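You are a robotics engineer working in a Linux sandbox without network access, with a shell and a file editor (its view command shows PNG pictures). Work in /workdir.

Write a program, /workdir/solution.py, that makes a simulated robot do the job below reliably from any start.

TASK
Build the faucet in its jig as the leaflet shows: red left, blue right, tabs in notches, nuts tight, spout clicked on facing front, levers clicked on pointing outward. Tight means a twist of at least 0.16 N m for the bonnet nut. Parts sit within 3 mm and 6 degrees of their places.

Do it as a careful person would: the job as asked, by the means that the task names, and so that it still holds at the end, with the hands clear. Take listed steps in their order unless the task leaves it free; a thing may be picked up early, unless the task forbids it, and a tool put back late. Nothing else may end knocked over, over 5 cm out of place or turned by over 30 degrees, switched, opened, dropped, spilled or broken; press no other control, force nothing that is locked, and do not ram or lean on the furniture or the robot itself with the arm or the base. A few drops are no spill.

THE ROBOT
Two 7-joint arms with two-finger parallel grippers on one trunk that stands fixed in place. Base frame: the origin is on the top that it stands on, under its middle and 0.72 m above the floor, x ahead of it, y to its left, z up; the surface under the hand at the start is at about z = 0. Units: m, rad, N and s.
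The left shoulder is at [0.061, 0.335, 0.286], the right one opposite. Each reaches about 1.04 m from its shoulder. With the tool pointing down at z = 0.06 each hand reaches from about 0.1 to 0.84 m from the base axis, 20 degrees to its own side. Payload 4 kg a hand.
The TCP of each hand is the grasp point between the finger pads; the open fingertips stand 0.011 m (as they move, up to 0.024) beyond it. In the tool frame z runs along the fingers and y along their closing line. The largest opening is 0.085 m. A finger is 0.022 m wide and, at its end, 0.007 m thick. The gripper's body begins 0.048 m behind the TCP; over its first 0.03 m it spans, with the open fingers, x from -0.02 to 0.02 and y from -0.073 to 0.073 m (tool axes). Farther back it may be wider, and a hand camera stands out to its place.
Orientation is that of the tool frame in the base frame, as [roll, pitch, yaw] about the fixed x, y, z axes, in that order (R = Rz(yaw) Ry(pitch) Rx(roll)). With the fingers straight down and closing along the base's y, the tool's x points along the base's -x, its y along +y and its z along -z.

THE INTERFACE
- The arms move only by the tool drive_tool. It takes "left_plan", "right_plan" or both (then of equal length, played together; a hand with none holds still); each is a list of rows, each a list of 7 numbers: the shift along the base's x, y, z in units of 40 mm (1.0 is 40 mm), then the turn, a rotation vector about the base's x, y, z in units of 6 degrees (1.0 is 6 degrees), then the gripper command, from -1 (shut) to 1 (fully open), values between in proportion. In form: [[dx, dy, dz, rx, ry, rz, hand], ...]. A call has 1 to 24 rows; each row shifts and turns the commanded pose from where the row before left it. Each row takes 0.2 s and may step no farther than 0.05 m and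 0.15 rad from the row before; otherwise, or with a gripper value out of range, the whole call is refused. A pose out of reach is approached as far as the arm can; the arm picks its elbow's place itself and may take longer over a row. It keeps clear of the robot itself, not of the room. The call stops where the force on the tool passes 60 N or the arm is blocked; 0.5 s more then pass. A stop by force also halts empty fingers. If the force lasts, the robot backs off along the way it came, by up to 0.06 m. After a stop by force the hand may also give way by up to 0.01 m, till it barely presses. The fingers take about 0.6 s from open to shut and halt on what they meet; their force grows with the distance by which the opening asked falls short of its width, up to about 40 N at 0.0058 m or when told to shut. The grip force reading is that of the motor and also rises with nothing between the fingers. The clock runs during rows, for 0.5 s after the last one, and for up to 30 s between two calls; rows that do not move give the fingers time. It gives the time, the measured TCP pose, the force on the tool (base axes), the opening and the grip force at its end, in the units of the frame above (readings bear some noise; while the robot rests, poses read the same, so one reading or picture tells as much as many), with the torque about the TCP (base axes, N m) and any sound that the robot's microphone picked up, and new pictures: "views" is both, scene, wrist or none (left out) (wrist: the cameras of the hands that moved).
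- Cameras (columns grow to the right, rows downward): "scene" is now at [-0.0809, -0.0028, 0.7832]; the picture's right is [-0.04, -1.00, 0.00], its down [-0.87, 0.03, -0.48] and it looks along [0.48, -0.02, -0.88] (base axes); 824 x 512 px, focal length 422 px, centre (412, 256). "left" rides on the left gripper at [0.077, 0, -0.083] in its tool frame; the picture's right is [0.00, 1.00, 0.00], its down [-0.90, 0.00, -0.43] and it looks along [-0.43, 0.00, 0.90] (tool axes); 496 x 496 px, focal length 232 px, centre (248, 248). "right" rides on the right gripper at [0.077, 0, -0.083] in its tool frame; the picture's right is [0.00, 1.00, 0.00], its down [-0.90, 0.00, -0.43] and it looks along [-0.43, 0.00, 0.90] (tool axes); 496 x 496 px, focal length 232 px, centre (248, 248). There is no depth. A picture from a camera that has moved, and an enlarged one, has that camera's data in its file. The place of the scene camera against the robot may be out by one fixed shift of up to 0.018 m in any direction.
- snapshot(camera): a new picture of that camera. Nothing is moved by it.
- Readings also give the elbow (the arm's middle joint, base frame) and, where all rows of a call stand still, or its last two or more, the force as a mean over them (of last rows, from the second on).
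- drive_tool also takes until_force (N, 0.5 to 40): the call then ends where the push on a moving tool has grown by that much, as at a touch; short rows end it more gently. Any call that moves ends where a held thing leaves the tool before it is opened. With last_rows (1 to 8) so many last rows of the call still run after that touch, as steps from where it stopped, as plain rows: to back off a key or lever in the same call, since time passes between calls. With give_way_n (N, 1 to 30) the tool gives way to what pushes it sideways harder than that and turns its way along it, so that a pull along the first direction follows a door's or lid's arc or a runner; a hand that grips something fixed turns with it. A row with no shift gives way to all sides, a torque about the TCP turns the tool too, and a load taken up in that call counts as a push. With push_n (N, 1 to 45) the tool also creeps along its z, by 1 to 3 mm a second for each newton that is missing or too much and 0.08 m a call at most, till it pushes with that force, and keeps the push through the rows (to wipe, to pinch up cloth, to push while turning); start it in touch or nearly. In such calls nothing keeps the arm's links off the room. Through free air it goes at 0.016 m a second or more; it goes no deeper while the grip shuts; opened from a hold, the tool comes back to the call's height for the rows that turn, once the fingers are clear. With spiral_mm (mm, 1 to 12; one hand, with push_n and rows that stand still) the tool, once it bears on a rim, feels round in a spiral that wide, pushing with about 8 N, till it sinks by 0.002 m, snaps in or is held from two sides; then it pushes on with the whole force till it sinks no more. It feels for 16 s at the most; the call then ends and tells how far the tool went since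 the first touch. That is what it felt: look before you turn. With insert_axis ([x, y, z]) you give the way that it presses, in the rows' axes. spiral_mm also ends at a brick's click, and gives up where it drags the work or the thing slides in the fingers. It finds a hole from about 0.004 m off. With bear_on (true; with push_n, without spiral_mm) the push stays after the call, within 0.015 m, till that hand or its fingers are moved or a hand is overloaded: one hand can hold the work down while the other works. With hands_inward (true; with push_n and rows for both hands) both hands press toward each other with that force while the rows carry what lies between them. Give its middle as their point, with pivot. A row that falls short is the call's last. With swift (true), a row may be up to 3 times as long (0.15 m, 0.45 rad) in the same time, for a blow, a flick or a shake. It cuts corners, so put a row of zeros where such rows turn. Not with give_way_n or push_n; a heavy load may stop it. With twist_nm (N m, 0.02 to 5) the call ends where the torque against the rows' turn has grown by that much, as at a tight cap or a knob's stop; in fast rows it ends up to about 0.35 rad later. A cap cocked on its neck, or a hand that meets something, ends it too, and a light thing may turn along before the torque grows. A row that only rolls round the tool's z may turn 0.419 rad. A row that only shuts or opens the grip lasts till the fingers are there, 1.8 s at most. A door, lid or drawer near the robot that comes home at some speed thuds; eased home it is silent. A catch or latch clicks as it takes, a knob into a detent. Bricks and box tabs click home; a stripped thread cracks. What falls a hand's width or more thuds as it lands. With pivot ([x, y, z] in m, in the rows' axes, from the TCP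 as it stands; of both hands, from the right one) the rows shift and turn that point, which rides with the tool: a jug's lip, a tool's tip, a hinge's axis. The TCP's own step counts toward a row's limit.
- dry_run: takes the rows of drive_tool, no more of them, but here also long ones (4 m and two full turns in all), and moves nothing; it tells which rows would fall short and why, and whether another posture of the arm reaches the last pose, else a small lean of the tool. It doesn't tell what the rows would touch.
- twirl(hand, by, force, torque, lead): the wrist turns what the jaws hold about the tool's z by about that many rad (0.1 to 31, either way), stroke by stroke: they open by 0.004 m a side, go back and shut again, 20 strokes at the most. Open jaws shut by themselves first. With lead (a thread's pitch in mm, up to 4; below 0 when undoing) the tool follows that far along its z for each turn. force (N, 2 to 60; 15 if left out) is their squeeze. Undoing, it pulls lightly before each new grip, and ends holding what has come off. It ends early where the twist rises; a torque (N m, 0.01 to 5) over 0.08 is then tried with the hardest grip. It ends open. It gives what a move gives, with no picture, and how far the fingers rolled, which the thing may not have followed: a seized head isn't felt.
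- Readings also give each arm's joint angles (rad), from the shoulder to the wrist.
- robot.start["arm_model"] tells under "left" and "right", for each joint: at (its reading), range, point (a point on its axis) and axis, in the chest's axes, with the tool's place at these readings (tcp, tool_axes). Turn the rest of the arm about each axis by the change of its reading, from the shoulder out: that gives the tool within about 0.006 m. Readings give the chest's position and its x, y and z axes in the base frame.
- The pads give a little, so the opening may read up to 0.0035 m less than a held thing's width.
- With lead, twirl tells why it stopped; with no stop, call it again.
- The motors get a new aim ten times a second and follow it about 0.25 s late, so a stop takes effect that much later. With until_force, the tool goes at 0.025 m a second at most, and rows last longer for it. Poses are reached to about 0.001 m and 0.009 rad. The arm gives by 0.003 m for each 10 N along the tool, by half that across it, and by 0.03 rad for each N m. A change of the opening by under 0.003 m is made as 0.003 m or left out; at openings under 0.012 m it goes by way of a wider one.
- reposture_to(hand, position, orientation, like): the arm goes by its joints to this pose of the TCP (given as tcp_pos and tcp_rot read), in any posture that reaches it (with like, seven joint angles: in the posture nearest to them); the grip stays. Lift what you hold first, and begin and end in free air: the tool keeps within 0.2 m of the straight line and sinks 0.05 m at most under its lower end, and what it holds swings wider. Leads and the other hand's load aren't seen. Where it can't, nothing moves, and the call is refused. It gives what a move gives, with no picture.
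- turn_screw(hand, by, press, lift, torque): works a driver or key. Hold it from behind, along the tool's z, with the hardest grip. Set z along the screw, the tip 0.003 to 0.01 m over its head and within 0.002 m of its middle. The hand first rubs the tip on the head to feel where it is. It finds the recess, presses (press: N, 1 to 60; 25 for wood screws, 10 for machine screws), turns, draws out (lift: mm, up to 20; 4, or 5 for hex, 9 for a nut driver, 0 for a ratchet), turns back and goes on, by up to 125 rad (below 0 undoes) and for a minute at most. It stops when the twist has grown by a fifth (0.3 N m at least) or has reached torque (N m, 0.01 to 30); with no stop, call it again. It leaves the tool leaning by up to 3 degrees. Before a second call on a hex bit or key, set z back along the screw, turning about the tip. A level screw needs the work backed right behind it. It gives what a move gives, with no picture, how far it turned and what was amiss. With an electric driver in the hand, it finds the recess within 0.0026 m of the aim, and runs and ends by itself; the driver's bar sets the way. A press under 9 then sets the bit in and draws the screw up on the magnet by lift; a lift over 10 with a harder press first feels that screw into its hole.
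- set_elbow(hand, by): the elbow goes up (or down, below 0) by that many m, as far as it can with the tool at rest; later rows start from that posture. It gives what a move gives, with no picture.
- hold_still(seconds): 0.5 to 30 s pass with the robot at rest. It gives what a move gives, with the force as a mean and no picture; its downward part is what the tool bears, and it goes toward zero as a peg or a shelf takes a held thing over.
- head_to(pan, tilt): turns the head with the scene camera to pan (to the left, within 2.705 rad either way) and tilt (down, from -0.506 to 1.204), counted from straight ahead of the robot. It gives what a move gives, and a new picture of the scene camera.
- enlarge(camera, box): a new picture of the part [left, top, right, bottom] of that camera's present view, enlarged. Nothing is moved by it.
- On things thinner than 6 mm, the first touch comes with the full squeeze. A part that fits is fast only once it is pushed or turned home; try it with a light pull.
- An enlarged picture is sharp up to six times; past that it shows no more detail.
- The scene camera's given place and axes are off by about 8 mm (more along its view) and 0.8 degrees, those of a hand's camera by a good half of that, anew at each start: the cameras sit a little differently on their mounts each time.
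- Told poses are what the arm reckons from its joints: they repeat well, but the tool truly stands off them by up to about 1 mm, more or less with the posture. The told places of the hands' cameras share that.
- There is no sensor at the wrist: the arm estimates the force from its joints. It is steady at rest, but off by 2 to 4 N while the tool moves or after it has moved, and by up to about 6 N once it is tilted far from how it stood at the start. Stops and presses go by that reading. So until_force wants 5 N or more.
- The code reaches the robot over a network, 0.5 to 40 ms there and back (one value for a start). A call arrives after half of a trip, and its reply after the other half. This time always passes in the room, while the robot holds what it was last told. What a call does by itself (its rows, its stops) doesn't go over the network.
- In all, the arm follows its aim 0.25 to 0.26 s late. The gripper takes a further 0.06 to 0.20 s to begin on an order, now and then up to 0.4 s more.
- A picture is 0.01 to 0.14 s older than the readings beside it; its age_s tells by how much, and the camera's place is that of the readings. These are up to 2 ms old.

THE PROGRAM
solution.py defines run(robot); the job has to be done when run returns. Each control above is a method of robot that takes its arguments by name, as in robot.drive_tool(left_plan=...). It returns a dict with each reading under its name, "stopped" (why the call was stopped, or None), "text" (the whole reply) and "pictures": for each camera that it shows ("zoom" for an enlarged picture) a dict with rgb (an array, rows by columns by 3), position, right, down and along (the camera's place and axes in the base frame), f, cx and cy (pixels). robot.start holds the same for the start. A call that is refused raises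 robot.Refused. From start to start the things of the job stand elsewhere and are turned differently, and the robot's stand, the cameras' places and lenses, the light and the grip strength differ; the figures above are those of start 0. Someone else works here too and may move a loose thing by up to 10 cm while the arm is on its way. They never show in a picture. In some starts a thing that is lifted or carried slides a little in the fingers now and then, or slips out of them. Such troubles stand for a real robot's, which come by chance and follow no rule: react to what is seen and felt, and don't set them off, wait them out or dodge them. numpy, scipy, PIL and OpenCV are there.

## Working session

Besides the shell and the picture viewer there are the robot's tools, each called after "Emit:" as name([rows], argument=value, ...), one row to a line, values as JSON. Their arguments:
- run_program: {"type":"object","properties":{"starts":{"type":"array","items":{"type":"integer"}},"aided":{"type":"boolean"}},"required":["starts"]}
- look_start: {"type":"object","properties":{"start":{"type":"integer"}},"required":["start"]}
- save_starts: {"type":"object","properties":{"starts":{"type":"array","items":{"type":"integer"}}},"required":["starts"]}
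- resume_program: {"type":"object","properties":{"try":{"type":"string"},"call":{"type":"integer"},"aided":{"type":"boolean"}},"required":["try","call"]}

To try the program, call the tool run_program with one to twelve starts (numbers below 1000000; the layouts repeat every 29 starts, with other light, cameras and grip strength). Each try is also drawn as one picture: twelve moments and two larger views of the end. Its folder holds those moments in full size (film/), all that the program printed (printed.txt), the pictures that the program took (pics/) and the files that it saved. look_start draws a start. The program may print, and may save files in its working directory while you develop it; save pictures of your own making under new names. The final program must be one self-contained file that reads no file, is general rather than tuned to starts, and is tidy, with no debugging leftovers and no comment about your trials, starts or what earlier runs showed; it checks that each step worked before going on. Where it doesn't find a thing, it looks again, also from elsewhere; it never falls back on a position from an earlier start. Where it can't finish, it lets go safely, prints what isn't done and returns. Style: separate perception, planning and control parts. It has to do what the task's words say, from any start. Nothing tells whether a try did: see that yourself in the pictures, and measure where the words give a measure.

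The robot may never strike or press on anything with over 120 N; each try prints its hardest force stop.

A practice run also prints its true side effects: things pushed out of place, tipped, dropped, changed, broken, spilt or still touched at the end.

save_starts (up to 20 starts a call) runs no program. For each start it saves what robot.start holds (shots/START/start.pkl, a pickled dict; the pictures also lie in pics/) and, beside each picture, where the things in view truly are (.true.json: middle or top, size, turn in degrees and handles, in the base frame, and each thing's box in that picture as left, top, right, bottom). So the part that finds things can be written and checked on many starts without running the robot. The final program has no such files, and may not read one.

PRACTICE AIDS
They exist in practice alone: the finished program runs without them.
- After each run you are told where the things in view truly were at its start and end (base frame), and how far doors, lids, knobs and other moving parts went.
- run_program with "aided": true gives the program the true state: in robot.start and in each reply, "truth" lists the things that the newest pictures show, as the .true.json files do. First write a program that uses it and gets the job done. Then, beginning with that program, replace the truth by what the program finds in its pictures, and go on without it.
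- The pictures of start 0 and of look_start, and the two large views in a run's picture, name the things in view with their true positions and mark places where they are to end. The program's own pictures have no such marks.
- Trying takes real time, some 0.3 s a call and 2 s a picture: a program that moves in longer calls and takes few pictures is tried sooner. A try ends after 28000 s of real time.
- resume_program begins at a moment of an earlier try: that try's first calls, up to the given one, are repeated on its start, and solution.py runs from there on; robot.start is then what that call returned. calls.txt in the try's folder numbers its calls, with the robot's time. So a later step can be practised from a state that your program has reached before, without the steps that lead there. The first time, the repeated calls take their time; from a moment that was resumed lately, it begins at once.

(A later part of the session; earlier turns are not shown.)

```bash
cd /workdir; sed -n 420,670p src/e_control.py
```

```text
            raise Setback('the fingers did not close on the part')
        self.failed_grips.pop()
        self.held, self.width, part.misses = part, grasp.width, 0
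        self.in_hand = shift(*(inverse(arm.pose) @ tool)[:3, 3] * [1, 0, 1]) @ inverse(grasp.pose)

    def lift(self, height):
        start = to_pose(self.arm.aim)
        for rise, step in ((min(height, 12), 4), (height, 12)):
            self.check(self.arm.move(shift(z=rise) @ start, step), 'the part could not be lifted')

    def hold_at(self, pose):
        """Bring the held part to a pose."""
        stopped = self.arm.settle(pose @ inverse(self.in_hand), self.in_hand[:3, 3], 0.55)
        self.check(stopped, 'the part was stopped')

    def set_down(self, goal, release):
        """Put the held part down in a free spot."""
        part = self.held
        self.travel(shift(z=25) @ goal @ inverse(self.in_hand))
        self.look_in_hand()
        self.hold_at(shift(z=8) @ goal)
        self.check_hold(self.arm.advance([0, 0, -9.5], 5, step=2))
        self.withdraw(release)
        part.staged = True

    def height_over(self, place):
        return place.error(self.world, self.arm.pose @ self.in_hand)[1]

    def push_on(self, place):
        """Lower the held part on to its place till it meets resistance."""
        self.check_hold(self.arm.advance([0, 0, -self.height_over(place) - 2], 6, step=4))

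    def carry(self, place, transfer):
        """Bring the held part upright over its place; give the transfer, which is new if the part swung."""
        for _ in range(3):
            self.travel(shift(z=place.entry + 12) @ transfer.goal @ inverse(self.in_hand))
            self.look_in_hand()
            if lean(self.arm.pose @ self.in_hand) < 10:
                return transfer
            grasp = Grasp(self.held.shape, inverse(self.in_hand) @ shift(y=self.in_hand[1, 3]), self.width, 0)
            transfer = plan_onward(self.world, self.arm.reach, self.held, place, grasp)
            if transfer is None:
                break
        raise Setback('the part has swung too far between the fingers')

    def insert(self, place):
        """Put the held part on its place, feeling for the way if it lands on a rim."""
        for attempt in range(4):
            self.hold_at(shift(z=place.entry + 4) @ place.nearest(self.world, self.arm.pose @ self.in_hand))
            self.push_on(place)
            if self.height_over(place) > place.engaged:
                self.look_in_hand()
            if self.height_over(place) > place.engaged and attempt > 0:
                self.arm.feel_for_hole()
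                self.push_on(place)
            if self.height_over(place) <= place.engaged:
                return
            self.lift(place.entry + 5 - self.height_over(place))
        raise Setback('the part does not go on to its place')

    def screw_tight(self):
        """Turn the held nut till the twist rises; tell whether it did."""
        for _ in range(4):
            stopped = self.arm.twirl(by=31, force=15, torque=NUT_TORQUE, lead=1.5)
            if stopped:
                return 'rose to the torque' in stopped
        return False

    def drive_home(self, place, release):
        """Push or screw the held part home, and let go of it.

        Under a hard push a part slides between the pads, till the fingertips or the palm bear on it.
        """
        arm, part = self.arm, self.held
        if place.finish == 'screw':
            part.fast = self.screw_tight()
            self.in_hand = inverse(arm.pose) @ place.nearest(self.world, part.pose)
        elif place.push and angle_between(arm.pose[:3, 2], -UP) < 15:
            arm.bear_down(place.push, self.height_over(place) + (12 if place.finish == 'click' else 2))
        self.withdraw(release)

    def press(self, part, place):
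        """Turn a part right under the shut fingertips, and press it on till it clicks."""
        arm = self.arm
        tool = plan_touch(self.world, arm.reach, part)
        arm.grip(0)
        self.travel(shift(z=15) @ tool)
        arm.settle(shift(z=6) @ tool, [0, 0, fingertip(0)], 0.8)
        arm.advance([0, 0, -10], 6, step=3)
        turned, touching = place.error(self.world, part.pose)[3], shift(z=-2) @ to_pose(arm.aim)
        if abs(turned) > 1.5:
            arm.move(touching)
            arm.move(touching @ turn(z=turned))
        arm.bear_down(50, place.engaged + 3)
        arm.move(shift(z=25) @ tool, 10)

    def rework(self, part, place):
        """Take hold of a part that is on its place, turn it right and drive it home.

        A nut that has gone tight short of home sits askew, and is undone first.
        """
        goal = place.nearest(self.world, part.pose)
        transfer = plan_transfer(self.world, self.arm.reach, part, grasps(part, 0), lambda grasp: [(0, goal)],
                                 functools.partial(self.is_possible, part))
        if transfer is None:
            self.failed_grips = []
            raise Setback('the fingers cannot get at the part')
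        self.take(part, transfer)
        if place.finish == 'screw' and part.fast:
            part.fast = False
            self.arm.twirl(by=-8, force=30, lead=-1.5)
            return self.withdraw(transfer.release)
        self.hold_at(shift(z=max(self.height_over(place), 0) + 0.5) @ goal)
        self.push_on(place)
        self.drive_home(place, transfer.release)

    def make_room(self, part):
        """Move the loose part that is nearest to another one out of its way."""
        world = self.world
        gaps = {other: other.distance(part.points, 70.0).min() for other in world.loose
                if other is not part and other.kind.steadiness and not other.staged}
        other = min(gaps, key=gaps.get, default=None)
        if other and gaps[other] < 70 and self.inspect(other):
            transfer = plan_standing(world, self.arm.reach, other, functools.partial(self.is_possible, other))
            other.staged = True
            if transfer:
                self.take(other, transfer)
                self.lift(LIFT)
                self.set_down(transfer.goal, transfer.release)

    # ---- the steps -------------------------------------------------------------------

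    def fetch(self, place):
        """Move a loose part one move nearer to a place; give the part if it is on that place now."""
        world = self.world
        if place.kind in self.missing():
            self.survey(place)
        home = apply(world.body.pose, place.home[:3, 3])
        part = min((part for part in world.loose if part.kind is place.kind),
                   key=lambda part: np.linalg.norm(part.middle - home) / (1 + 3 * part.staged))
        if part.misses > 2 or not self.inspect(part):
            world.loose.remove(part)
            world.phantoms.append(part)
            raise Setback('the part is not where it was expected')
        if place.holds(world, part.pose):
            return part
        allowed = functools.partial(self.is_possible, part)
        transfer, mounts = plan_step(world, self.arm.reach, part, place, allowed)
        if transfer is None:
            self.failed_grips = []
            self.make_room(part)
            raise Setback('the fingers cannot get at the part')
        self.take(part, transfer)
        part.fast = False
        self.lift(LIFT)
        if not mounts:
            self.set_down(transfer.goal, transfer.release)
            return None
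        transfer = self.carry(place, transfer)
        self.insert(place)
        self.drive_home(place, transfer.release)
        return part

    def fill(self, place):
        """Get a part home at a place, and see that it is."""
        world, part = self.world, None
        for _ in range(ATTEMPTS):
            clicks = self.arm.clicks
            try:
                if part is None:
                    part = self.fetch(place)
                elif place.finish == 'click' and not place.push and abs(place.error(world, part.pose)[3]) < 4:
                    self.press(part, place)
                else:
                    self.rework(part, place)
                if part is None:
                    continue
                part.fast |= place.finish == 'click' and self.arm.clicks > clicks
                if not self.examine(part, place, place.engaged):
                    raise Setback('the part is not to be seen at its place')
                if not place.holds(world, part.pose):
                    part = None
                elif place.is_met(world, part.pose) and (part.fast or place.finish in ('', 'press')):
                    world.loose.remove(part)
                    world.mounted.append(part)
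                    part.pose, self.filled[place] = place.nearest(world, part.pose), part
                    return
            except (Setback, self.robot.Refused, ValueError, cv2.error) as setback:
                print(f'{place.name}: {setback}')
                self.make_safe()
                part = None
        raise Impasse(f'the {place.name} could not be fitted')

    def make_safe(self):
        """Put down what the hand holds, and get the hand into free air."""
        arm, world, part = self.arm, self.world, self.held
        if part:
            part.pose = arm.pose @ self.in_hand
            goal = world.resting(part.shape, placed(part.pose, 0), free_spots(world, arm.reach, part)[0])
            try:
                self.lift(LIFT)
                self.set_down(goal, self.width + 12)
            except Setback:
                if self.held:
                    arm.advance([0, 0, -arm.pose[2, 3]], 6)
                    self.withdraw(self.width + 8)
        elif min(Obstacles(world, world.things()).hand_room(arm.pose, arm.opening)) < Obstacles.AMPLE:
            arm.move(to_pose(arm.aim) @ shift(z=-BACK_OFF), 12)

    def review(self, place):
        """See that a part is still right after the later steps; if it is not, fit it again."""
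        world, part = self.world, self.filled[place]
        for _ in range(2):
            if self.examine(part, place, place.engaged) and place.is_met(world, part.pose):
                return
        world.mounted.remove(part)
        world.loose.append(self.filled.pop(place))
        self.fill(place)

    def build(self):
        self.find_kit()
        self.learn_kit()
        if self.missing():
            self.survey(self.places[0])
        for place in self.places:
            self.fill(place)
        for place in self.places[-4:-1]:
            self.review(place)

    def finish(self):
        """Take the hand clear, and tell what is not done."""
        if self.arm:
            self.make_safe()
            self.arm.park()
        left = [place.name for place in self.places if place not in self.filled]
        print('Not fitted: ' + ', '.join(left) if left else 'The faucet is built.')


def run(robot):
    builder = Builder(robot)
    try:
        builder.build()
    except Exception as trouble:
        print(f'Giving up: {trouble}')
    builder.finish()
```

```bash
cd /workdir; sed -n 1,300p src/d_planning.py
```

```text
# ======================================================================================
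# Planning: the leaflet's steps, grasps, viewpoints and routes.
# ======================================================================================

DOWN = np.diag([-1.0, 1.0, -1.0, 1.0])      # the tool with its fingers straight down
BACK_OFF = 45.0                             # the hand comes in from this far along its own axis
LIFT = 30.0                                 # and takes a part straight up by this much


@dataclass(eq=False)
class Place:
    """Where a part belongs on the body. Heights count from where it is home."""
    name: str
    kind: Kind
    home: np.ndarray       # its pose in the body's frame
    entry: float           # above this height it is free of what it goes on
    engaged: float         # below this height it has found its way
    period: float = 0      # it may be turned by multiples of this; at will, if 0
    finish: str = ''       # 'press' home, press till it goes 'click', or 'screw' tight
    push: float = 0        # the force with which the fingers that hold it may push it on, N

    def poses(self, world):
        spins = around(round(360 / self.period)) if self.period else around(24)
        return [world.body.pose @ self.home @ turn(z=spin) for spin in spins]

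    def error(self, world, pose):
        """How far a pose is off: sideways, in height, leaning, and turned."""
        local = inverse(world.body.pose @ self.home) @ pose
        centre = apply(local, self.kind.shape.middle * UP) - self.kind.shape.middle * UP
        turned = wrap(heading(levelled(local)[:3, 0]), self.period) if self.period else 0.0
        return np.hypot(*centre[:2]), centre[2], lean(local), turned

    def nearest(self, world, pose):
        """The home pose that is least turned from a pose."""
        home = world.body.pose @ self.home
        spin = heading(levelled(inverse(home) @ pose)[:3, 0])
        return home @ turn(z=spin - self.error(world, pose)[3])

    def holds(self, world, pose):
        sideways, height, leaning, _ = self.error(world, pose)
        return sideways < 6 and -4 < height < self.engaged + 1.5 and leaning < 12

    def is_met(self, world, pose):
        sideways, height, leaning, turned = self.error(world, pose)
        highest = 1.5 if self.finish == 'press' else 2.4
        return sideways < 3 and -3.5 < height < highest and leaning < 6 and abs(turned) < 5


def leaflet_places(kinds):
    """The places in the order of the leaflet's steps."""
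    def one(name, kind, home, **details):
        return [Place(name, kinds[kind], home, **details)]

    def pair(kind, height, spins=(0, 0), **details):
        sides = ('left', 'red', -SEAT_X), ('right', 'blue', SEAT_X)
        return [Place(f'{side} {kind.split()[-1]}', kinds[kind.format(colour)],
                      shift(x, 0, height) @ turn(z=spin), **details)
                for (side, colour, x), spin in zip(sides, spins)]

    return (pair('{} cartridge', DECK_TOP, (90, 90), entry=26, engaged=21, period=180,
                 finish='press', push=50)
            + pair('ring', 90, entry=34, engaged=8)
            + pair('nut', 81, entry=43, engaged=8.5, finish='screw')
            + one('collar', 'collar', shift(0, 0, DECK_TOP), entry=40, engaged=5)
            + pair('bell', DECK_TOP, entry=60, engaged=4)
            + one('lift rod', 'rod', shift(0, GUIDE_Y, DECK_TOP), entry=24, engaged=6)
            + one('spout', 'spout', shift(0, 0, 86) @ turn(z=-90), entry=18, engaged=7, period=360,
                  finish='click', push=50)
            + pair('{} lever', 112.5, (180, 0), entry=12, engaged=5, period=360, finish='click'))


def to_state(pose, near):
    """A tool pose as position, swing of its axis from straight down, and twist near a value."""
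    swing = unit(np.cross(-UP, pose[:3, 2])) * angle_between(pose[:3, 2], -UP)
    twist = heading((turn(*-swing) @ pose @ DOWN)[:3, 0])
    return np.r_[pose[:3, 3], swing[:2], near + wrap(twist - near)]


def to_pose(state):
    return shift(*state[:3]) @ turn(*state[3:5]) @ turn(z=state[5]) @ DOWN


class Reach:
    """Which tool poses an arm takes with ease."""
    NEAREST = 248          # the least span from shoulder to wrist
    MOST_ROLL, MOST_BEND = 173, 114

    def __init__(self, start, hand):
        model = start['arm_model'][hand]
        joints = np.array(model['point']) * 1000
        self.side = 1 if hand == 'left' else -1
        self.shoulder = joints[1] @ start['chest axes'] + np.array(start['chest position']) * 1000
        self.upper, self.lower = np.linalg.norm(joints[[3, 5]] - joints[[1, 3]], axis=1)
        self.wrist = np.linalg.norm(np.array(model['tcp']) * 1000 - joints[5])

    def arm_line(self, pose):
        return pose[:3, 3] - self.wrist * pose[:3, 2] - self.shoulder

    def state(self, pose, last_joint=0.0):
        """The state of a pose, on the branch of twist that goes with that angle of the last joint."""
        return to_state(pose, heading(self.arm_line(pose)) + self.side * (180 - last_joint))

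    def roll(self, state):
        """About how far the last joint is from its middle."""
        return state[5] - heading(self.arm_line(to_pose(state))) - self.side * 180

    def swivel(self, pose, elbow):
        """How far the elbow has swung outward from its highest place."""
        outward = self.side * unit(np.cross(UP, self.arm_line(pose)))
        upward = self.side * np.cross(unit(self.arm_line(pose)), outward)
        return heading(np.array([upward, outward]) @ (elbow - self.shoulder))

    def forearm(self, pose):
        """Its direction, with the elbow at its highest."""
        line = self.arm_line(pose)
        span = np.linalg.norm(line)
        along = min((span ** 2 + self.upper ** 2 - self.lower ** 2) / (2 * span), self.upper)
        upward = unit(UP - line * line[2] / span ** 2)
        return unit(line * (1 - along / span) - np.sqrt(self.upper ** 2 - along ** 2) * upward)

    def bend(self, pose):
        return angle_between(self.forearm(pose), pose[:3, 2])

    def strain(self, pose):
        """A cost that grows toward the arm's limits and toward a straight wrist; infinite beyond them."""
        line = self.arm_line(pose)
        span = np.linalg.norm(line)
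        slack = self.upper + self.lower - 6 - span
        behind = pose[0, 3] < (-100 if self.side * pose[1, 3] > 30 else 50)
        if slack < 0 or span < self.NEAREST or pose[2, 2] > -0.4 or behind:
            return np.inf
        forearm, roll = self.forearm(pose), abs(self.roll(self.state(pose)))
        bend = angle_between(forearm, pose[:3, 2])
        droop = heading(np.array([forearm, np.cross(unit(np.cross(UP, line)), forearm)]) @ pose[:3, 2])
        if bend > self.MOST_BEND or droop < -5 or roll > self.MOST_ROLL:
            return np.inf
        return (2 * ramp(slack, 30, 0) + 2 * ramp(bend, 100, self.MOST_BEND) + 3 * ramp(droop, 30, 0)
                + 2 * ramp(roll, 125, 160) + 4 * ramp(roll, 155, self.MOST_ROLL) + roll / 400)


@functools.cache
def hand_points(opening):
    """Points on the hand, and the extra room that each wants: none at the fingertips."""
    points = gripper_shape(opening).points
    return points, 6 * ramp(-points[:, 2], 10, 130)


class Obstacles:
    """What the hand and its load must miss, with a box round each solid for a quick first test."""
    AMPLE = 8.0            # more room than this is not measured

    def __init__(self, world, things):
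        self.world, self.solids, clouds = world, [], []
        for thing in things:
            back = inverse(thing.pose)
            self.solids += [(solid, inward @ back)
                            for (solid, _), inward in zip(thing.shape.pieces, thing.shape.inverses)]
            clouds += [apply(thing.pose, cloud) for cloud in thing.shape.clouds]
        self.low = np.array([cloud.min(0) for cloud in clouds]) - 1.5 * self.AMPLE
        self.high = np.array([cloud.max(0) for cloud in clouds]) + 1.5 * self.AMPLE

    def room(self, points, margins=None):
        """The points' least distance from the things, and from the floor."""
        order = np.argsort(points[:, 2])
        points, margins = points[order], np.zeros(len(points)) if margins is None else margins[order]
        counts = np.searchsorted(points[:, 2], self.high[:, 2])
        low, high = np.minimum.accumulate(points)[counts - 1], np.maximum.accumulate(points)[counts - 1]
        gap = self.AMPLE
        for index in np.flatnonzero((counts > 0) & (low < self.high).all(1) & (high > self.low).all(1)):
            (solid, back), count = self.solids[index], counts[index]
            gap = min(gap, np.min(solid.distance(apply(back, points[:count])) - margins[:count]))
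        count = np.searchsorted(points[:, 2], points[0, 2] + MAT_TOP + self.AMPLE)
        return gap, np.min(points[:count, 2] - self.world.floor(points[:count], 2.5) - margins[:count])

    def hand_room(self, tool, opening):
        points, margins = hand_points(round(opening))
        return self.room(apply(tool, points), margins)


@dataclass(eq=False)
class Grasp:
    shape: Shape
    pose: np.ndarray       # of the tool, in the part's frame
    width: float
    cost: float

    def openings(self):
        """The openings with which the fingers get round the part, widest first, and the room left."""
        def room(opening, back):
            hand = apply(self.pose @ shift(z=-back), hand_points(round(opening))[0])
            return self.shape.distance(hand, 8.0).min()

        if room(self.width + 2, 0) < -1.5:
            return []
        found = [(opening, room(opening, 8)) for opening in np.clip(np.add(self.width, [14, 9, 6]), 14, 85)]
        return [(opening, gap) for opening, gap in found if gap > 0.5]


def access(obstacles, reach, tool, grasp):
    """The cost of the hand's coming to, gripping and leaving a part, and the opening for it."""
    strain = reach.strain(tool) + reach.strain(tool @ shift(z=-BACK_OFF)) / 2
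    if strain == np.inf or not grasp.openings:
        return np.inf, None
    shut, floor = obstacles.hand_room(tool, grasp.width)
    if shut < 0.8 or floor < 0.2:
        return np.inf, None
    shut = min(shut, obstacles.hand_room(shift(z=LIFT) @ tool, grasp.width)[0])
    best, chosen = 0.8, None
    for opening, own in grasp.openings:
        gap = min(shut, own + 1.5)
        for back in (0, 20, BACK_OFF):
            gap = min(gap, obstacles.hand_room(tool @ shift(z=-back), opening)[0]) if gap > best else gap
        if gap > best:
            best, chosen = gap, opening
    if chosen is None:
        return np.inf, None
    tilt = angle_between(tool[:3, 2], -UP)
    return strain + tilt / 40 + 0.35 * max(5 - best, 0) ** 2 + 1.5 * max(2 - floor, 0), chosen


def waist_grasps(part, waist, pitches):
    """The grasps across a waist, with the hand at these angles to its axis."""
    frame, square, extra = np.eye(4), 0, 0
    if waist.crosswise is not None:
        frame, square, extra = waist.crosswise, 90, 2 + waist.low / 14
    level = heading((part.pose @ frame)[2, :3]) if lean(part.pose @ frame) > 8 else 0.0
    spins = waist.spins or {level + spin: 0 for spin in around(24)}
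    anchor = min(waist.tip + 10, (max(waist.tip, waist.low) + waist.high) / 2)
    axis = apply(frame, np.outer(np.linspace(waist.low, waist.high, 30), UP))
    wanted = min(waist.high - max(waist.tip, waist.low), 16)
    pitches = {sign * pitch for pitch in pitches for sign in (1, -1)} - {-180}
    for pitch, spin in itertools.product(pitches, spins):
        pose = frame @ shift(z=anchor) @ turn(z=spin) @ turn(y=pitch) @ DOWN
        on_pad = apply(inverse(pose), axis)
        for less in (0, 1.3, 3, 5.5, 8, 10.5) if (part.pose @ pose)[2, 2] < -0.4 else ():
            depth = anchor - waist.tip - less
            between_pads = (np.abs(on_pad[:, 0]) < 10.5) & (on_pad[:, 2] < depth - 0.3)
            covered = between_pads.mean() * (waist.high - waist.low)
            if covered > 0.45 * wanted:
                cost = extra + spins[spin] + abs(abs(pitch) - square) / 25 + 4 * max(1 - covered / wanted, 0)
                tool = pose @ shift(z=depth - fingertip(waist.width))
                yield Grasp(part.shape, tool, waist.width, cost + 0.12 * less)


def end_grasps(part):
    """The grasps by the two ends of a part that lies."""
    length, level = part.shape.high[2], heading(part.pose[2, :3])
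    for sign, roll, depth in itertools.product((1, -1), range(-30, 31, 10), (6, 3.5)):
        pose = shift(z=length / 2) @ turn(z=level + roll) @ turn(y=90) @ turn(z=90 * sign) @ DOWN
        cost = 6 + abs(roll) / 20 - depth / 3
        yield Grasp(part.shape, pose @ shift(z=depth - fingertip(length)), length, cost)


def grasps(part, pitch_limit=None):
    """All the ways to take a part; with a limit, only those that suit for mounting it."""
    kind, pitches = part.kind, (0, 10, 20, 30, 40, 50, 60, 75, 90, 105, 120, 135, 150, 180)
    if pitch_limit is not None:
        return list(waist_grasps(part, kind.waists[0], [pitch for pitch in pitches if pitch <= pitch_limit]))
    found = [grasp for waist in kind.waists for grasp in waist_grasps(part, waist, pitches)]
    return found + list(end_grasps(part) if 70 < lean(part.pose) < 110 and part.shape.high[2] < 80 else ())


@dataclass
class Transfer:
    grasp: Grasp
    opening: float         # of the fingers on the way in
    goal: np.ndarray       # where the part goes
    release: float         # the opening with which it is let go
    cost: float


def plan_transfer(world, reach, part, options, goals_for, allowed=lambda transfer: True):
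    """A cheap way to take a part with one of the grasps and to put it at one of that grasp's goals.

    goals_for(grasp) lists them as (cost, pose). The search is best first, with a guess for the
    costs that have not been worked out yet.
    """
    obstacles, guess, known = Obstacles(world, world.things(but=part)), 0.7, {}

    def access_at(pose, grasp):
        tool = pose @ grasp.pose
        key = (*np.round(tool[:3], 2).flat, grasp.width, len(grasp.openings))
        if key not in known:
            known[key] = access(obstacles, reach, tool, grasp)
        return known[key]

    def stages(grasp):
        """Give ever better estimates of a grasp's cost, and then its transfer."""
        yield grasp.cost + reach.strain(part.pose @ grasp.pose) + 2 * guess, None
        taking, opening = access_at(part.pose, grasp)
        taking += grasp.cost
        yield taking + guess, None
        best = Transfer(grasp, opening, None, 0, np.inf)
        goals = [(cost + reach.strain(goal @ grasp.pose), cost, goal) for cost, goal in goals_for(grasp)]
        for least, cost, goal in sorted(goals, key=lambda item: item[0]):
            if taking + least + guess >= best.cost:
                break
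```

```bash
cd /workdir; sed -n 300,570p src/d_planning.py
```

```text
                break
            yield taking + least + guess, None
            leaving, release = access_at(shift(z=2 - min(part.kind.waists[0].tip, 0)) @ goal, grasp)
            if taking + cost + leaving < best.cost:
                best = Transfer(grasp, opening, goal, release, taking + cost + leaving)
        yield best.cost, best

    queue = sorted((grasp.cost + 2 * guess, k, stages(grasp), None) for k, grasp in enumerate(options))
    refusals = 0
    while queue and queue[0][0] < np.inf and refusals < 20:
        _, index, estimates, transfer = heapq.heappop(queue)
        if transfer is None:
            cost, transfer = next(estimates)
            heapq.heappush(queue, (cost, index, estimates, transfer))
        elif allowed(transfer):
            return transfer
        else:
            refusals += 1
    return None


def free_spots(world, reach, part, count=3):
    """Places on the mat or the table near it with most room round them."""
    rows = -215, -60, -20, 20, 60
    spots = apply(world.board.pose, [(x, y, 0) for x in range(-240, 241, 30) for y in rows])
    others = [thing.points for thing in world.things(but=part) if thing is not world.leaflet]
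    others = np.concatenate(others)[:, :2]
    costs = [-min(np.linalg.norm(others - spot[:2], axis=1).min(), 90)
             + abs(np.linalg.norm(spot[:2] - reach.shoulder[:2]) - 430) / 6 for spot in spots]
    chosen = []
    for spot in spots[np.argsort(costs)]:
        if len(chosen) < count and all(np.linalg.norm(spot - other) > 80 for other in chosen):
            chosen.append(spot)
    return chosen


def letting_go(world, grasp, attitude, leeway, spots):
    """Goals from which a held part settles in an attitude, at spots given as (cost, place, spin).

    To spare the hand a steep tilt, the part may be askew by the leeway and a little off the floor.
    """
    axis = (attitude @ grasp.pose)[:3, 2]
    askew = np.clip(angle_between(axis, -UP) - 48, 0, leeway)
    pose = placed(turn(*unit(np.cross(axis, -UP)) * askew) @ attitude, 0)
    pose[:3, 3] = -np.r_[apply(pose, grasp.shape.middle)[:2], apply(pose, grasp.shape.points)[:, 2].min()]
    hand = apply(pose @ grasp.pose, hand_points(round(grasp.width + 6))[0])
    drop = np.clip(-hand[:, 2].min(), 0, leeway / 4)
    return [(cost + askew / 8 + drop / 2, shift(*place[:2], world.floor(place) + drop) @ turn(z=spin) @ pose)
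            for cost, place, spin in spots]


def plan_mounting(world, reach, part, place, allowed=lambda transfer: True):
    goals = [(0, pose) for pose in place.poses(world)]
    return plan_transfer(world, reach, part, grasps(part, part.kind.pitch), lambda grasp: goals, allowed)


def plan_onward(world, reach, part, place, grasp):
    """The mounting of a part that is already held, as it sits between the fingers now."""
    obstacles, transfers = Obstacles(world, world.things(but=part)), []
    for goal in place.poses(world):
        cost, release = access(obstacles, reach, shift(z=2) @ goal @ grasp.pose, grasp)
        transfers += [Transfer(grasp, 0, goal, release, cost)] if cost < np.inf else []
    return min(transfers, key=lambda transfer: transfer.cost, default=None)


def plan_standing(world, reach, part, allowed=lambda transfer: True):
    """Stand a part upright in a free spot."""
    places, leeway = free_spots(world, reach, part), part.kind.steadiness
    spots = [(rank, place, spin) for rank, place in enumerate(places) for spin in around(12)]
    options = [grasp for grasp in grasps(part) if angle_between(grasp.pose[:3, 2], -UP) < 62 + leeway]
    return plan_transfer(world, reach, part, options,
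                         lambda grasp: letting_go(world, grasp, np.eye(4), leeway, spots), allowed)


def plan_laying(world, reach, part, then, allowed=lambda transfer: True):
    """Lay a part down in a free spot, so that then() has a plan for it from there."""
    if 70 < lean(part.pose) < 110:
        lying = [placed(part.pose, 0)]
    else:
        lying = [pose for pose in part.kind.tumbles if 80 < lean(pose) < 100]
        lying = list({round(heading(pose[2, :3])): pose for pose in lying}.values())
    first, places, spots = part.pose, free_spots(world, reach, part, 2), [[] for _ in lying]
    for attitude, ranked in zip(lying, spots):
        for (rank, place), spin in itertools.product(enumerate(places), around(8)):
            part.pose = world.resting(part.shape, turn(z=spin) @ attitude, place)
            onward = then()
            ranked += [(rank + onward.cost, place, spin)] if onward else []
    part.pose = first

    def goals_for(grasp):
        return [goal for attitude, ranked in zip(lying, spots)
                for goal in letting_go(world, grasp, attitude, 30, ranked)]

    return plan_transfer(world, reach, part, grasps(part), goals_for, allowed)


def plan_step(world, reach, part, place, allowed=lambda transfer: True):
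    """The next move toward a part's place, and whether that move mounts it."""
    can_stand = part.kind.steadiness > 0
    direct = plan_mounting(world, reach, part, place, allowed)
    if direct and (direct.cost < 9 or not can_stand or part.staged):
        return direct, True
    standing = plan_standing(world, reach, part, allowed) if can_stand else None
    if direct and (not standing or direct.cost < standing.cost + 3):
        return direct, True
    if standing and (standing.cost < 16 or part.staged):
        return standing, False
    then = (functools.partial(plan_standing, world, reach, part) if can_stand
            else functools.partial(plan_mounting, world, reach, part, place))
    laying = plan_laying(world, reach, part, then, allowed)
    return (laying if laying and (not standing or laying.cost < standing.cost + 8) else standing), False


def plan_touch(world, reach, part):
    """A pose in which the shut fingers bear on the top of a part's axis."""
    on_axis = part.shape.points[np.hypot(*part.shape.points[:, :2].T) < 3]
    top = apply(part.pose, on_axis[:, 2].max() * UP)
    tools = [to_pose([*top + fingertip(0) * UP, 0, 0, twist]) for twist in around(24)]
    obstacles = Obstacles(world, world.things(but=part))
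    costs = [reach.strain(tool) - obstacles.hand_room(shift(z=-4) @ tool, 0)[0] for tool in tools]
    return tools[int(np.argmin(costs))]


def plan_sweep(world, reach, now, round_):
    """Tool poses, aims and radii for pictures of the board and round it; each round stands elsewhere."""
    board, stops = world.board.pose, []
    forward, sideways, radius = ((0, 0, 225), (-110, 25, 260), (60, -25, 260))[round_ % 3]
    for x, aim in ((-230, -255), (-140, -195), (-45, -70), (45, 70), (140, 195), (230, 255)):
        tool = board @ shift(x + sideways, forward - 55, 310) @ turn(z=90) @ DOWN
        while reach.strain(tool) > 4 and tool[2, 3] > 150:
            tool[:3, 3] += 8 * unit(np.r_[reach.shoulder[0] + 300, reach.shoulder[1] / 2, 100] - tool[:3, 3])
        stops.append((tool, apply(board, [aim, forward - 75, 0]), radius))
    return sorted(stops, key=lambda stop: stop[1][0], reverse=bool(now[0, 3] > board[0, 3]))


def plan_calibration(world):
    """Tool poses, aims and radii for pictures of the body from all sides."""
    body = world.body.pose
    return [(body @ shift(z=height) @ turn(z=twist) @ DOWN, apply(body, 85 * UP), 80)
            for twist, height in ((90, 260), (170, 200), (260, 200), (10, 200))]


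def plan_views(world, reach, mount, thing, now, radius):
    """Tool poses from which the hand's camera sees a thing from different sides."""
    target, others = thing.middle, world.things(but=thing)
    obstacles = Obstacles(world, [*others, thing])
    facing = apply(thing.pose, thing.shape.points[::max(len(thing.shape.points) // 40, 1)])
    height = max(facing[:, 2].max() + 75, 185)
    tools = np.array([placed(turn(z=twist) @ DOWN, [*target[:2], height] + move)
                      for twist in around(12) for move in grid(240, 48, (0, 60, 120))])
    cameras = tools @ mount
    rays = target - cameras[:, :3, 3]
    local = np.einsum('nij,ni->nj', cameras[:, :3, :3], rays)
    usable = (np.abs(local[:, :2]) + 0.8 * radius < 1.05 * local[:, 2:]).all(1)
    tools, cameras, rays = tools[usable], cameras[usable], rays[usable]
    fixed = (np.linalg.norm(rays, axis=1) / 120 + np.abs(angle_between(rays, -UP) - 20) / 15
             + 2 * ramp(tools[:, 0, 3], 200, 50))
    chosen, taken = [], []
    for _ in range(2):
        costs = (fixed + np.linalg.norm(tools[:, :3, 3] - now[:3, 3], axis=1) / 400
                 + angle_between(tools[:, :3, 0], now[:3, 0]) / 120)
        for ray in taken:
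            costs = costs + 6 * ramp(angle_between(rays, ray), 36, 8)
        best = np.inf, None
        for index in np.argsort(costs):
            if costs[index] > best[0] - 0.3:
                break
            cost = costs[index] + reach.strain(tools[index])
            if cost < best[0] and min(obstacles.hand_room(tools[index], 85)) >= Obstacles.AMPLE:
                hidden = np.any([other.hides(facing, cameras[index, :3, 3])
                                 for other in [*others, Thing(gripper_shape(85), tools[index])]], axis=0)
                best = min(best, (cost + 6 * hidden.mean(), index))
        if best[1] is not None:
            now = tools[best[1]]
            chosen.append(now)
            taken.append(rays[best[1]])
    return chosen


def between(first, second, step, angle):
    """States evenly spaced from one to the other, the first left out."""
    change = second - first
    count = max(np.linalg.norm(change[:3]) / step, np.linalg.norm(change[3:]) / angle, 1)
    return np.linspace(first, second, int(np.ceil(count)) + 1)[1:]


def scattered_states(reach, *ends):
    """States within reach, strewn round the ends of a route and over the room before the shoulder."""
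    random, states = np.random.default_rng(0), []
    for end in ends:
        spreads = np.repeat([0.4, 1.0], 30)[:, None] * [80, 80, 40, 0, 0, 30]
        untilts = random.uniform(0, 1, (60, 1)) * end * [0, 0, 0, 1, 1, 0]
        states += list(end + [0, 0, 30, 0, 0, 0] + random.normal(0, spreads) - untilts)
    for x, y, z, roll in random.uniform([0, 0, 150, -150], [450, 260, 320, 150], (60, 4)):
        state = np.array([x, reach.side * y, z, 0, 0, 0])
        states.append(state + np.r_[np.zeros(5), roll - reach.roll(state)])
    return [state for state in states if reach.strain(to_pose(state)) < np.inf]


def shortest_way(states, is_free):
    """Corners from the first state to the second by way of the others. Legs are tested as they come up."""
    lengths = np.linalg.norm(np.array(states)[:, None] - states, axis=2) + 20
    tested = set()
    while True:
        following, way = dijkstra(lengths, indices=1, return_predecessors=True)[1], [0]
        if following[0] < 0:
            return None
        while way[-1] != 1:
            way.append(following[way[-1]])
        for first, second in itertools.pairwise(way):
            if (first, second) not in tested and not is_free([states[first], states[second]]):
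                lengths[first, second] = lengths[second, first] = np.inf
                break
            tested.add((first, second))
        else:
            return [states[index] for index in way]


def plan_route(world, reach, start, goal, opening, part=None, in_hand=None, reserve=0):
    """Corners of a free way from one state to another: up, across and down, or else by a detour.

    On the way the wrist keeps so many degrees in reserve.
    """
    obstacles = Obstacles(world, world.things(but=part))

    def clearance(state):
        tool = to_pose(state)
        load = obstacles.room(apply(tool @ in_hand, part.shape.points)) if part else ()
        return min(*obstacles.hand_room(tool, opening), *load)

    def raised(state, height):
        state = np.r_[state[:2], max(state[2], height), state[3:]]
        while np.linalg.norm(reach.arm_line(to_pose(state))) > reach.upper + reach.lower - 4:
            state[:2] -= 4 * unit(reach.arm_line(to_pose(state))[:2])
        return state

    def is_free(corners, wanted):
        for first, second in itertools.pairwise(corners):
            for state in between(first, second, 12, 7):
                least = min(wanted, *(gap - 1 + np.linalg.norm((state - end) * [1, 1, 0.1, 1, 1, 1]) / 12
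                                      for gap, end in ends))
                if (clearance(state) < least or abs(reach.roll(state)) > most_roll
                        or reach.bend(to_pose(state)) > most_bend
                        or np.linalg.norm(reach.arm_line(to_pose(state))) < reach.NEAREST - 3):
                    return False
        return True

    def ways(wanted):
        heights = max(start[2], goal[2], 130) + np.arange(0, 240, 30)
        for height in heights:
            yield [start, raised(start, height), raised(goal, height), goal]
        stations = [raised(end, end[2] + lift) for end in (start, goal) for lift in (30, 70, 120)]
        stations += [state for state in scattered_states(reach, start, goal) if clearance(state) >= wanted]
        yield shortest_way([start, goal, *stations], lambda leg: is_free(leg, wanted))

    ends = [(clearance(state), state) for state in (start, goal)]
    most_roll = max(reach.MOST_ROLL - reserve, *(abs(reach.roll(state)) + 1 for state in (start, goal)))
    most_bend = max(reach.MOST_BEND - reserve, *(reach.bend(to_pose(state)) for state in (start, goal))) + 2
    if np.linalg.norm(goal - start) < 25 and is_free([start, goal], 4):
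        return [goal]
    for wanted in (7.5, 3):
        for corners in ways(wanted):
            if corners and is_free(corners, wanted):
                return [to for from_, to in itertools.pairwise(corners) if np.linalg.norm(to - from_) > 0.5]
    return None
```

```bash
cd /workdir; cat src/b_shapes.py
```

```text
# ======================================================================================
# The kit and the robot's hand. A part's frame has z up its axis and its origin at its foot.
# ======================================================================================

MAT_TOP = 12.0
BOARD_HALF = np.array([320.0, 135.0])
JIG = shift(0, -70)                      # the body's frame in the board's; the front is toward -y
HOLDERS = dict(rod=[shift(-220, 45, MAT_TOP)], spout=[shift(-40, 50, MAT_TOP)],
               ring=[shift(-210, y, 20) for y in (-90, -25)],
               lever=[shift(x, -85, MAT_TOP) @ turn(z=90) for x in (225, 285)])
SEAT_X, GUIDE_Y, DECK_TOP = 51.0, 23.0, 64.0
LEVER_ARM = shift(0, 0, 15.6) @ turn(y=85.5)


def cartridge_shape(colour):
    """The tabs point along x."""
    return Shape(
        lathe([(0, 0), (7.4, 0), (9, 1.6), (9, 13.3, DARK), (9, 14.4, colour), (9, 26.1), (4.35, 26.1, BRASS),
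               (4.35, 58), (3.4, 60), (0, 60)], colour, step=1.0),
        box((-11.8, 11.8), (-1.8, 1.8), (21.1, 26.09), colour, step=0.7))


def ring_shape():
    return Shape(lathe([(5.2, 0), (11.65, 0), (11.65, 3.9), (5.2, 3.9)], WHITE, step=1.0))


def nut_shape():
    """Two of the flats face along x."""
    return Shape(lathe([(0, 13), (11, 13), (11, 0), (14.3, 0), (15.5, 1.2), (15.5, 15), (14.2, 16), (0, 16)],
                       BRASS, sides=6),
                 post(5.55, 14, 16.05, DARK, step=1.0))


def bell_shape():
    return Shape(lathe([(0, 40), (18, 36), (21.5, 0), (23.6, 0), (23.6, 3.3), (21.8, 6.3), (21.1, 29),
                        (19.5, 36.7), (15, 43), (10.7, 46), (6.2, 46, DARK), (0, 46)], STEEL))


def collar_shape():
    return Shape(lathe([(0, 0), (9.1, 0, STEEL), (17.1, 0), (17, 9), (14.3, 13.8), (13.5, 22),
                        (9.1, 22, PLAIN), (9.1, 0.3, DARK), (0, 0.3)], DARK, step=1.2))


def rod_shape():
    return Shape(lathe([(0, 0), (2.2, 0), (2.2, 58.2), (6.8, 63), (6.8, 74), (4.5, 78), (0, 78)],
                       STEEL, step=1.2))


def spout_shape():
    """The arch leads toward x."""
    bend, rise, tube = 45, 82, 10.4
    circle = [(bend + tube * np.cos(a), tube * np.sin(a)) for a in np.arange(28) * np.pi / 14]
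    riser = [(tube, rise), (tube - 1.5, rise + 6), (0, rise + 6)]
    return Shape(
        lathe(circle, STEEL, shift(bend, 0, rise) @ turn(x=90), half=True, step=3),
        lathe([(0, 20), (8.6, 20), (8.6, 0), (12, 0), (12, 22), (tube, 23), *riser], STEEL, step=2),
        lathe([(0, 60), (11.7, 60), (11.7, 73), (tube, 74), *riser], STEEL, shift(2 * bend), step=2))


def lever_shape(colour):
    """The arm points along x."""
    return Shape(
        lathe([(0, 12), (4.5, 12), (4.5, 0), (10, 0), (11.4, 1.5), (11.4, 19.4), (9.5, 22.2),
               (7.85, 22.3, colour), (7.8, 22.7), (0, 22.7)], STEEL, step=1.2),
        lathe([(0, 8), (3.8, 8), (3.8, 12), (5.7, 57.1), (4, 59.8), (0, 59.8)], STEEL, LEVER_ARM, step=1.2))


def body_shape():
    """Its frame lies on the table under the spigot."""
    seat = [(9.9, 63), (12.4, 63), (12.4, 90), (9.9, 90)]
    return Shape(
        lathe([(0, 53), (28, 53), (28, 61), (27, 63.2), (25, DECK_TOP), (0, DECK_TOP)], STEEL,
              stretch=SEAT_X, step=2.5),
        lathe(seat, BRASS, shift(-SEAT_X)), lathe(seat, BRASS, shift(SEAT_X)),
        lathe([(4.7, 63), (8.4, 63), (8.4, 102), (7, 104), (4.7, 104)], BRASS, step=1.2),
        lathe([(2.6, 63), (5, 63), (5, 88), (3.7, 88, DARK), (2.6, 85)], STEEL, shift(0, GUIDE_Y), step=1.2))


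def board_shape():
    """Its frame lies on the table under its middle."""
    half = BOARD_HALF[1]
    return Shape(lathe([(0, 0), (half, 0), (half, MAT_TOP), (half - 8, MAT_TOP, MAT), (0, MAT_TOP)], WOOD,
                       sides=4, stretch=BOARD_HALF[0] - half, step=6))


def fixtures_shape():
    """The jig, holders and rests on the board."""
    pieces = [box((-91, 91), (-35, 35), (11, 52), WOOD, JIG, step=4),
              lathe([(3, -1), (8, -1), (8, 22), (3, 22)], WOOD, HOLDERS['rod'][0], step=2),
              post(11.5, -1, 59.5, WOOD, HOLDERS['spout'][0] @ shift(90), step=2)]
    for at in HOLDERS['ring']:
        pieces += [lathe([(0, -9), (7.5, -9), (7.5, 0), (4, 0), (4, 6.5), (0, 6.5)], WOOD, at),
                   lathe([(9.7, -9), (13.5, -9), (13.5, 1), (9.7, 1)], WOOD, at @ shift(60), step=2)]
    for at in HOLDERS['lever']:
        pieces += [post(3.7, -1, 10, WOOD, at), box((46, 58), (-8, 8), (-1, 12), WOOD, at, step=2)]
    return Shape(*pieces)


def leaflet_shape():
    """The room behind the board in which the leaflet leans."""
    return Shape(box((-340, 340), (0, 40), (-10, 340), at=shift(0, 146) @ turn(x=-35.7), step=40))


def trunk_shape():
    """Drawn tight, since the robot keeps clear of itself on its own."""
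    return Shape(post(46, 0, 55, step=10), box((-50, 98), (-22, 22), (74, 113), step=15),
                 box((-120, 42), (-20.5, 20.5), (50, 800), step=40),
                 *[post(50, 0, 330, at=shift(60, y), step=30) for y in (-330, 330)])


def fingertip(opening):
    """How far the fingertips stand beyond the TCP."""
    return 24 - 57 * (1 - np.sqrt(1 - (opening / 114 - 0.103) ** 2))


def link(start, end, half_width):
    """A bar of the gripper between two points (y, z) of the tool frame."""
    y, z = np.subtract(end, start)
    frame = shift(0, *start) @ turn(x=np.degrees(np.arctan2(-y, z)))
    return box((-half_width, half_width), (-6, 6), (-3, np.hypot(y, z) + 3), at=frame, step=6)


@functools.cache
def palm_pieces():
    return (box((-20, 20), (-25, 25), (-100, -48), step=7), box((-20, 20), (-72, 72), (-92, -68), step=9),
            post(38, -140, -98, step=12), post(48, -370, -140, step=20),
            box((-52, -30), (-15, 15), (-120, -83), step=8), box((65, 99), (-15, 15), (-115, -83), step=8),
            box((35, 80), (-50, 50), (-175, -133), step=12))


@functools.cache
def gripper_shape(opening):
    """The hand with its camera and wrist, in the tool frame."""
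    y, tip = opening / 2, fingertip(opening)
    finger = [box((-11, 11), (y, y + 7), (tip - 37.5, tip), step=3),
              box((-8, 8), (y + 7, y + 14), (tip - 40, tip - 6.5), step=4),
              link((y + 10, tip - 42), (y + 27, tip - 46), 15),
              link((y + 27, tip - 46), (64, -76), 15),
              link((y + 8, tip - 45), (13, -80), 20)]
    return Shape(*finger, *[(solid, turn(z=180) @ frame) for solid, frame in finger], *palm_pieces())


def around(count, span=360):
    return np.arange(count) * span / count


def attitudes(*families):
    """Rotations from (tilt, headings of the tilt, spins about the part's own axis)."""
    return [turn(z=lean) @ turn(y=tilt) @ turn(z=spin)
            for tilt, leans, spins in families for lean in leans for spin in spins]


@dataclass
class Waist:
    """A length of an axis of a part by which the fingers can take it."""
    low: float
    high: float
    width: float
    tip: float                   # where on the axis the fingertips should end
    spins: dict = None           # the turns of the hand about the axis that suit, with their costs; else any
    crosswise: np.ndarray = None  # its frame, where that is not the part's own


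@dataclass(eq=False)
class Kind:
    """What is known of a kind of part before it is seen."""
    name: str
    shape: Shape
    colour: int                  # the material that gives it away
    waists: list                 # it is mounted by the first
    rests: list                  # the attitudes that it commonly rests in
    tumbles: list                # further attitudes that it may have after a fall
    pitch: float = 20            # how far the hand may lean from its axis in mounting it
    steadiness: float = 24       # how far askew it may be let go and still settle upright; 0: it can't stand

    @property
    def holders(self):
        return HOLDERS.get(self.name.split()[-1], [])


def make_kinds():
    upright, inverted = (0, [0], [0]), (180, [0], [0])
    flats = Waist(1, 15, 31, 4, dict.fromkeys(around(6) + 30, 0))
    corners = Waist(1, 15, 35.2, 4, dict.fromkeys(around(6), 3))
    sideways = {sign * spin: 3 for sign in (1, -1) for spin in range(60, 121, 15)}
    riser = Waist(40, 82, 20.8, 68, {0: 0, 180: 1.5, **sideways})
    hub = Waist(2, 20, 22.8, 5, {180: 0, 0: 1, 160: 1.5, -160: 1.5, 20: 2, -20: 2})
    arm = [Waist(low, low + 22, width, low, crosswise=LEVER_ARM)
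           for low, width in ((14, 9.4), (26, 10.6), (37, 11.4))]
    kinds = [
        Kind('ring', ring_shape(), WHITE, [Waist(0, 4, 23.2, -2.5)],
             attitudes(upright),
             attitudes(*[(tilt, around(12), [0]) for tilt in (25, 50, 70)], (90, around(15, 180), [0])),
             pitch=10, steadiness=55),
        Kind('nut', nut_shape(), BRASS, [flats, corners],
             attitudes((0, [0], around(5, 60))),
             attitudes((22, around(8), around(3, 60)), (90, around(18), [0]), (180, [0], around(5, 60))),
             pitch=0),
        Kind('bell', bell_shape(), STEEL, [Waist(7, 29, 44.2, 13)],
             attitudes(upright, (12, around(6), [0]), (22, around(12), [0])),
             attitudes((40, around(12), [0]), (94, around(24), [0]), inverted)),
        Kind('collar', collar_shape(), STEEL, [Waist(0, 9, 34, 2.5)],
             attitudes(upright, (17, around(6), [0]), (32, around(12), [0])),
             attitudes((90, around(24), [0]), (105, around(24), [0]), inverted)),
        Kind('rod', rod_shape(), STEEL, [Waist(63, 74, 13.6, 60)],
             attitudes(upright), attitudes((86, around(48), [0])), pitch=60, steadiness=0),
        Kind('spout', spout_shape(), STEEL, [riser],
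             attitudes((0, [0], around(48))), attitudes((90, around(48), [90, -90]), (39, around(48), [0])),
             pitch=60, steadiness=0)]
    for name, colour in (('red', RED), ('blue', BLUE)):
        kinds += [
            Kind(name + ' cartridge', cartridge_shape(colour), colour, [Waist(28, 58, 8.8, 28.5)],
                 attitudes((0, [0], around(12, 180)), (90, around(30), [55, 90, 125])),
                 attitudes((15, around(8), around(4, 180)), (75, around(24), [90]), (105, around(24), [90])),
                 pitch=10, steadiness=4),
            Kind(name + ' lever', lever_shape(colour), colour, [hub, *arm],
                 attitudes(*[(tilt, around(36), [0]) for tilt in (0, 15, 28)]),
                 attitudes((48, around(36), [75, -75]), (90, around(36), [85, -85]), (180, around(36), [0])))]
    return {kind.name: kind for kind in kinds}


class Part(Thing):
    def __init__(self, kind, pose):
        super().__init__(kind.shape, pose)
        self.kind = kind
        self.fast = False            # it has clicked on, or has been screwed tight
        self.staged = False          # it has been put down for a better grip
        self.misses = 0              # how often in a row the fingers have failed to take it


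class World:
    """Where the things stand, as last seen."""

    def __init__(self):
        self.board, self.fixtures, self.leaflet, self.body, self.trunk = (
            Thing(shape(), np.eye(4))
            for shape in (board_shape, fixtures_shape, leaflet_shape, body_shape, trunk_shape))
        self.loose, self.mounted = [], []
        self.phantoms = []           # parts that seemed to show from afar, but not from close by
        self.put_board(np.eye(4))

    def put_board(self, pose, with_body=True):
        self.board.pose = self.fixtures.pose = self.leaflet.pose = pose
        if with_body:
            self.body.pose = pose @ JIG

    def put_body(self, pose):
        change = pose @ inverse(self.body.pose)
        for thing in [self.body, *self.mounted]:
            thing.pose = change @ thing.pose

    def things(self, but=None):
        """All that stands on the table or the board."""
        things = [self.fixtures, self.body, self.leaflet, self.trunk, *self.mounted, *self.loose]
        return [thing for thing in things if thing is not but]

    def is_on_post(self, pose):
        """Whether a part in this pose would be on a seat, the spigot or the rod's guide."""
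        foot = apply(inverse(self.body.pose), pose[:3, 3])
        posts = np.array([(-SEAT_X, 0), (SEAT_X, 0), (0, 0), (0, GUIDE_Y)])
        sideways = np.linalg.norm(posts - foot[:2], axis=1).min()
        return lean(pose) < 15 and foot[2] > DECK_TOP - 5 and sideways < 6

    def floor(self, points, margin=1.0):
        """The height of the table or the board under these points."""
        local = apply(inverse(self.board.pose), points)
        return MAT_TOP * (np.abs(local[..., :2]) < BOARD_HALF + margin).all(-1)

    def sinking(self, thing, margin=1.0):
        """How far a thing reaches down into the floor."""
        points = thing.points
        return np.max(self.floor(points, margin) - points[:, 2])

    def resting(self, shape, attitude, place):
        """The pose of a shape in that attitude with its middle over a place, and standing on the floor."""
        pose = placed(attitude, np.r_[place[:2], 0] - attitude[:3, :3] @ shape.middle)
        return shift(z=self.sinking(Thing(shape, pose))) @ pose
```

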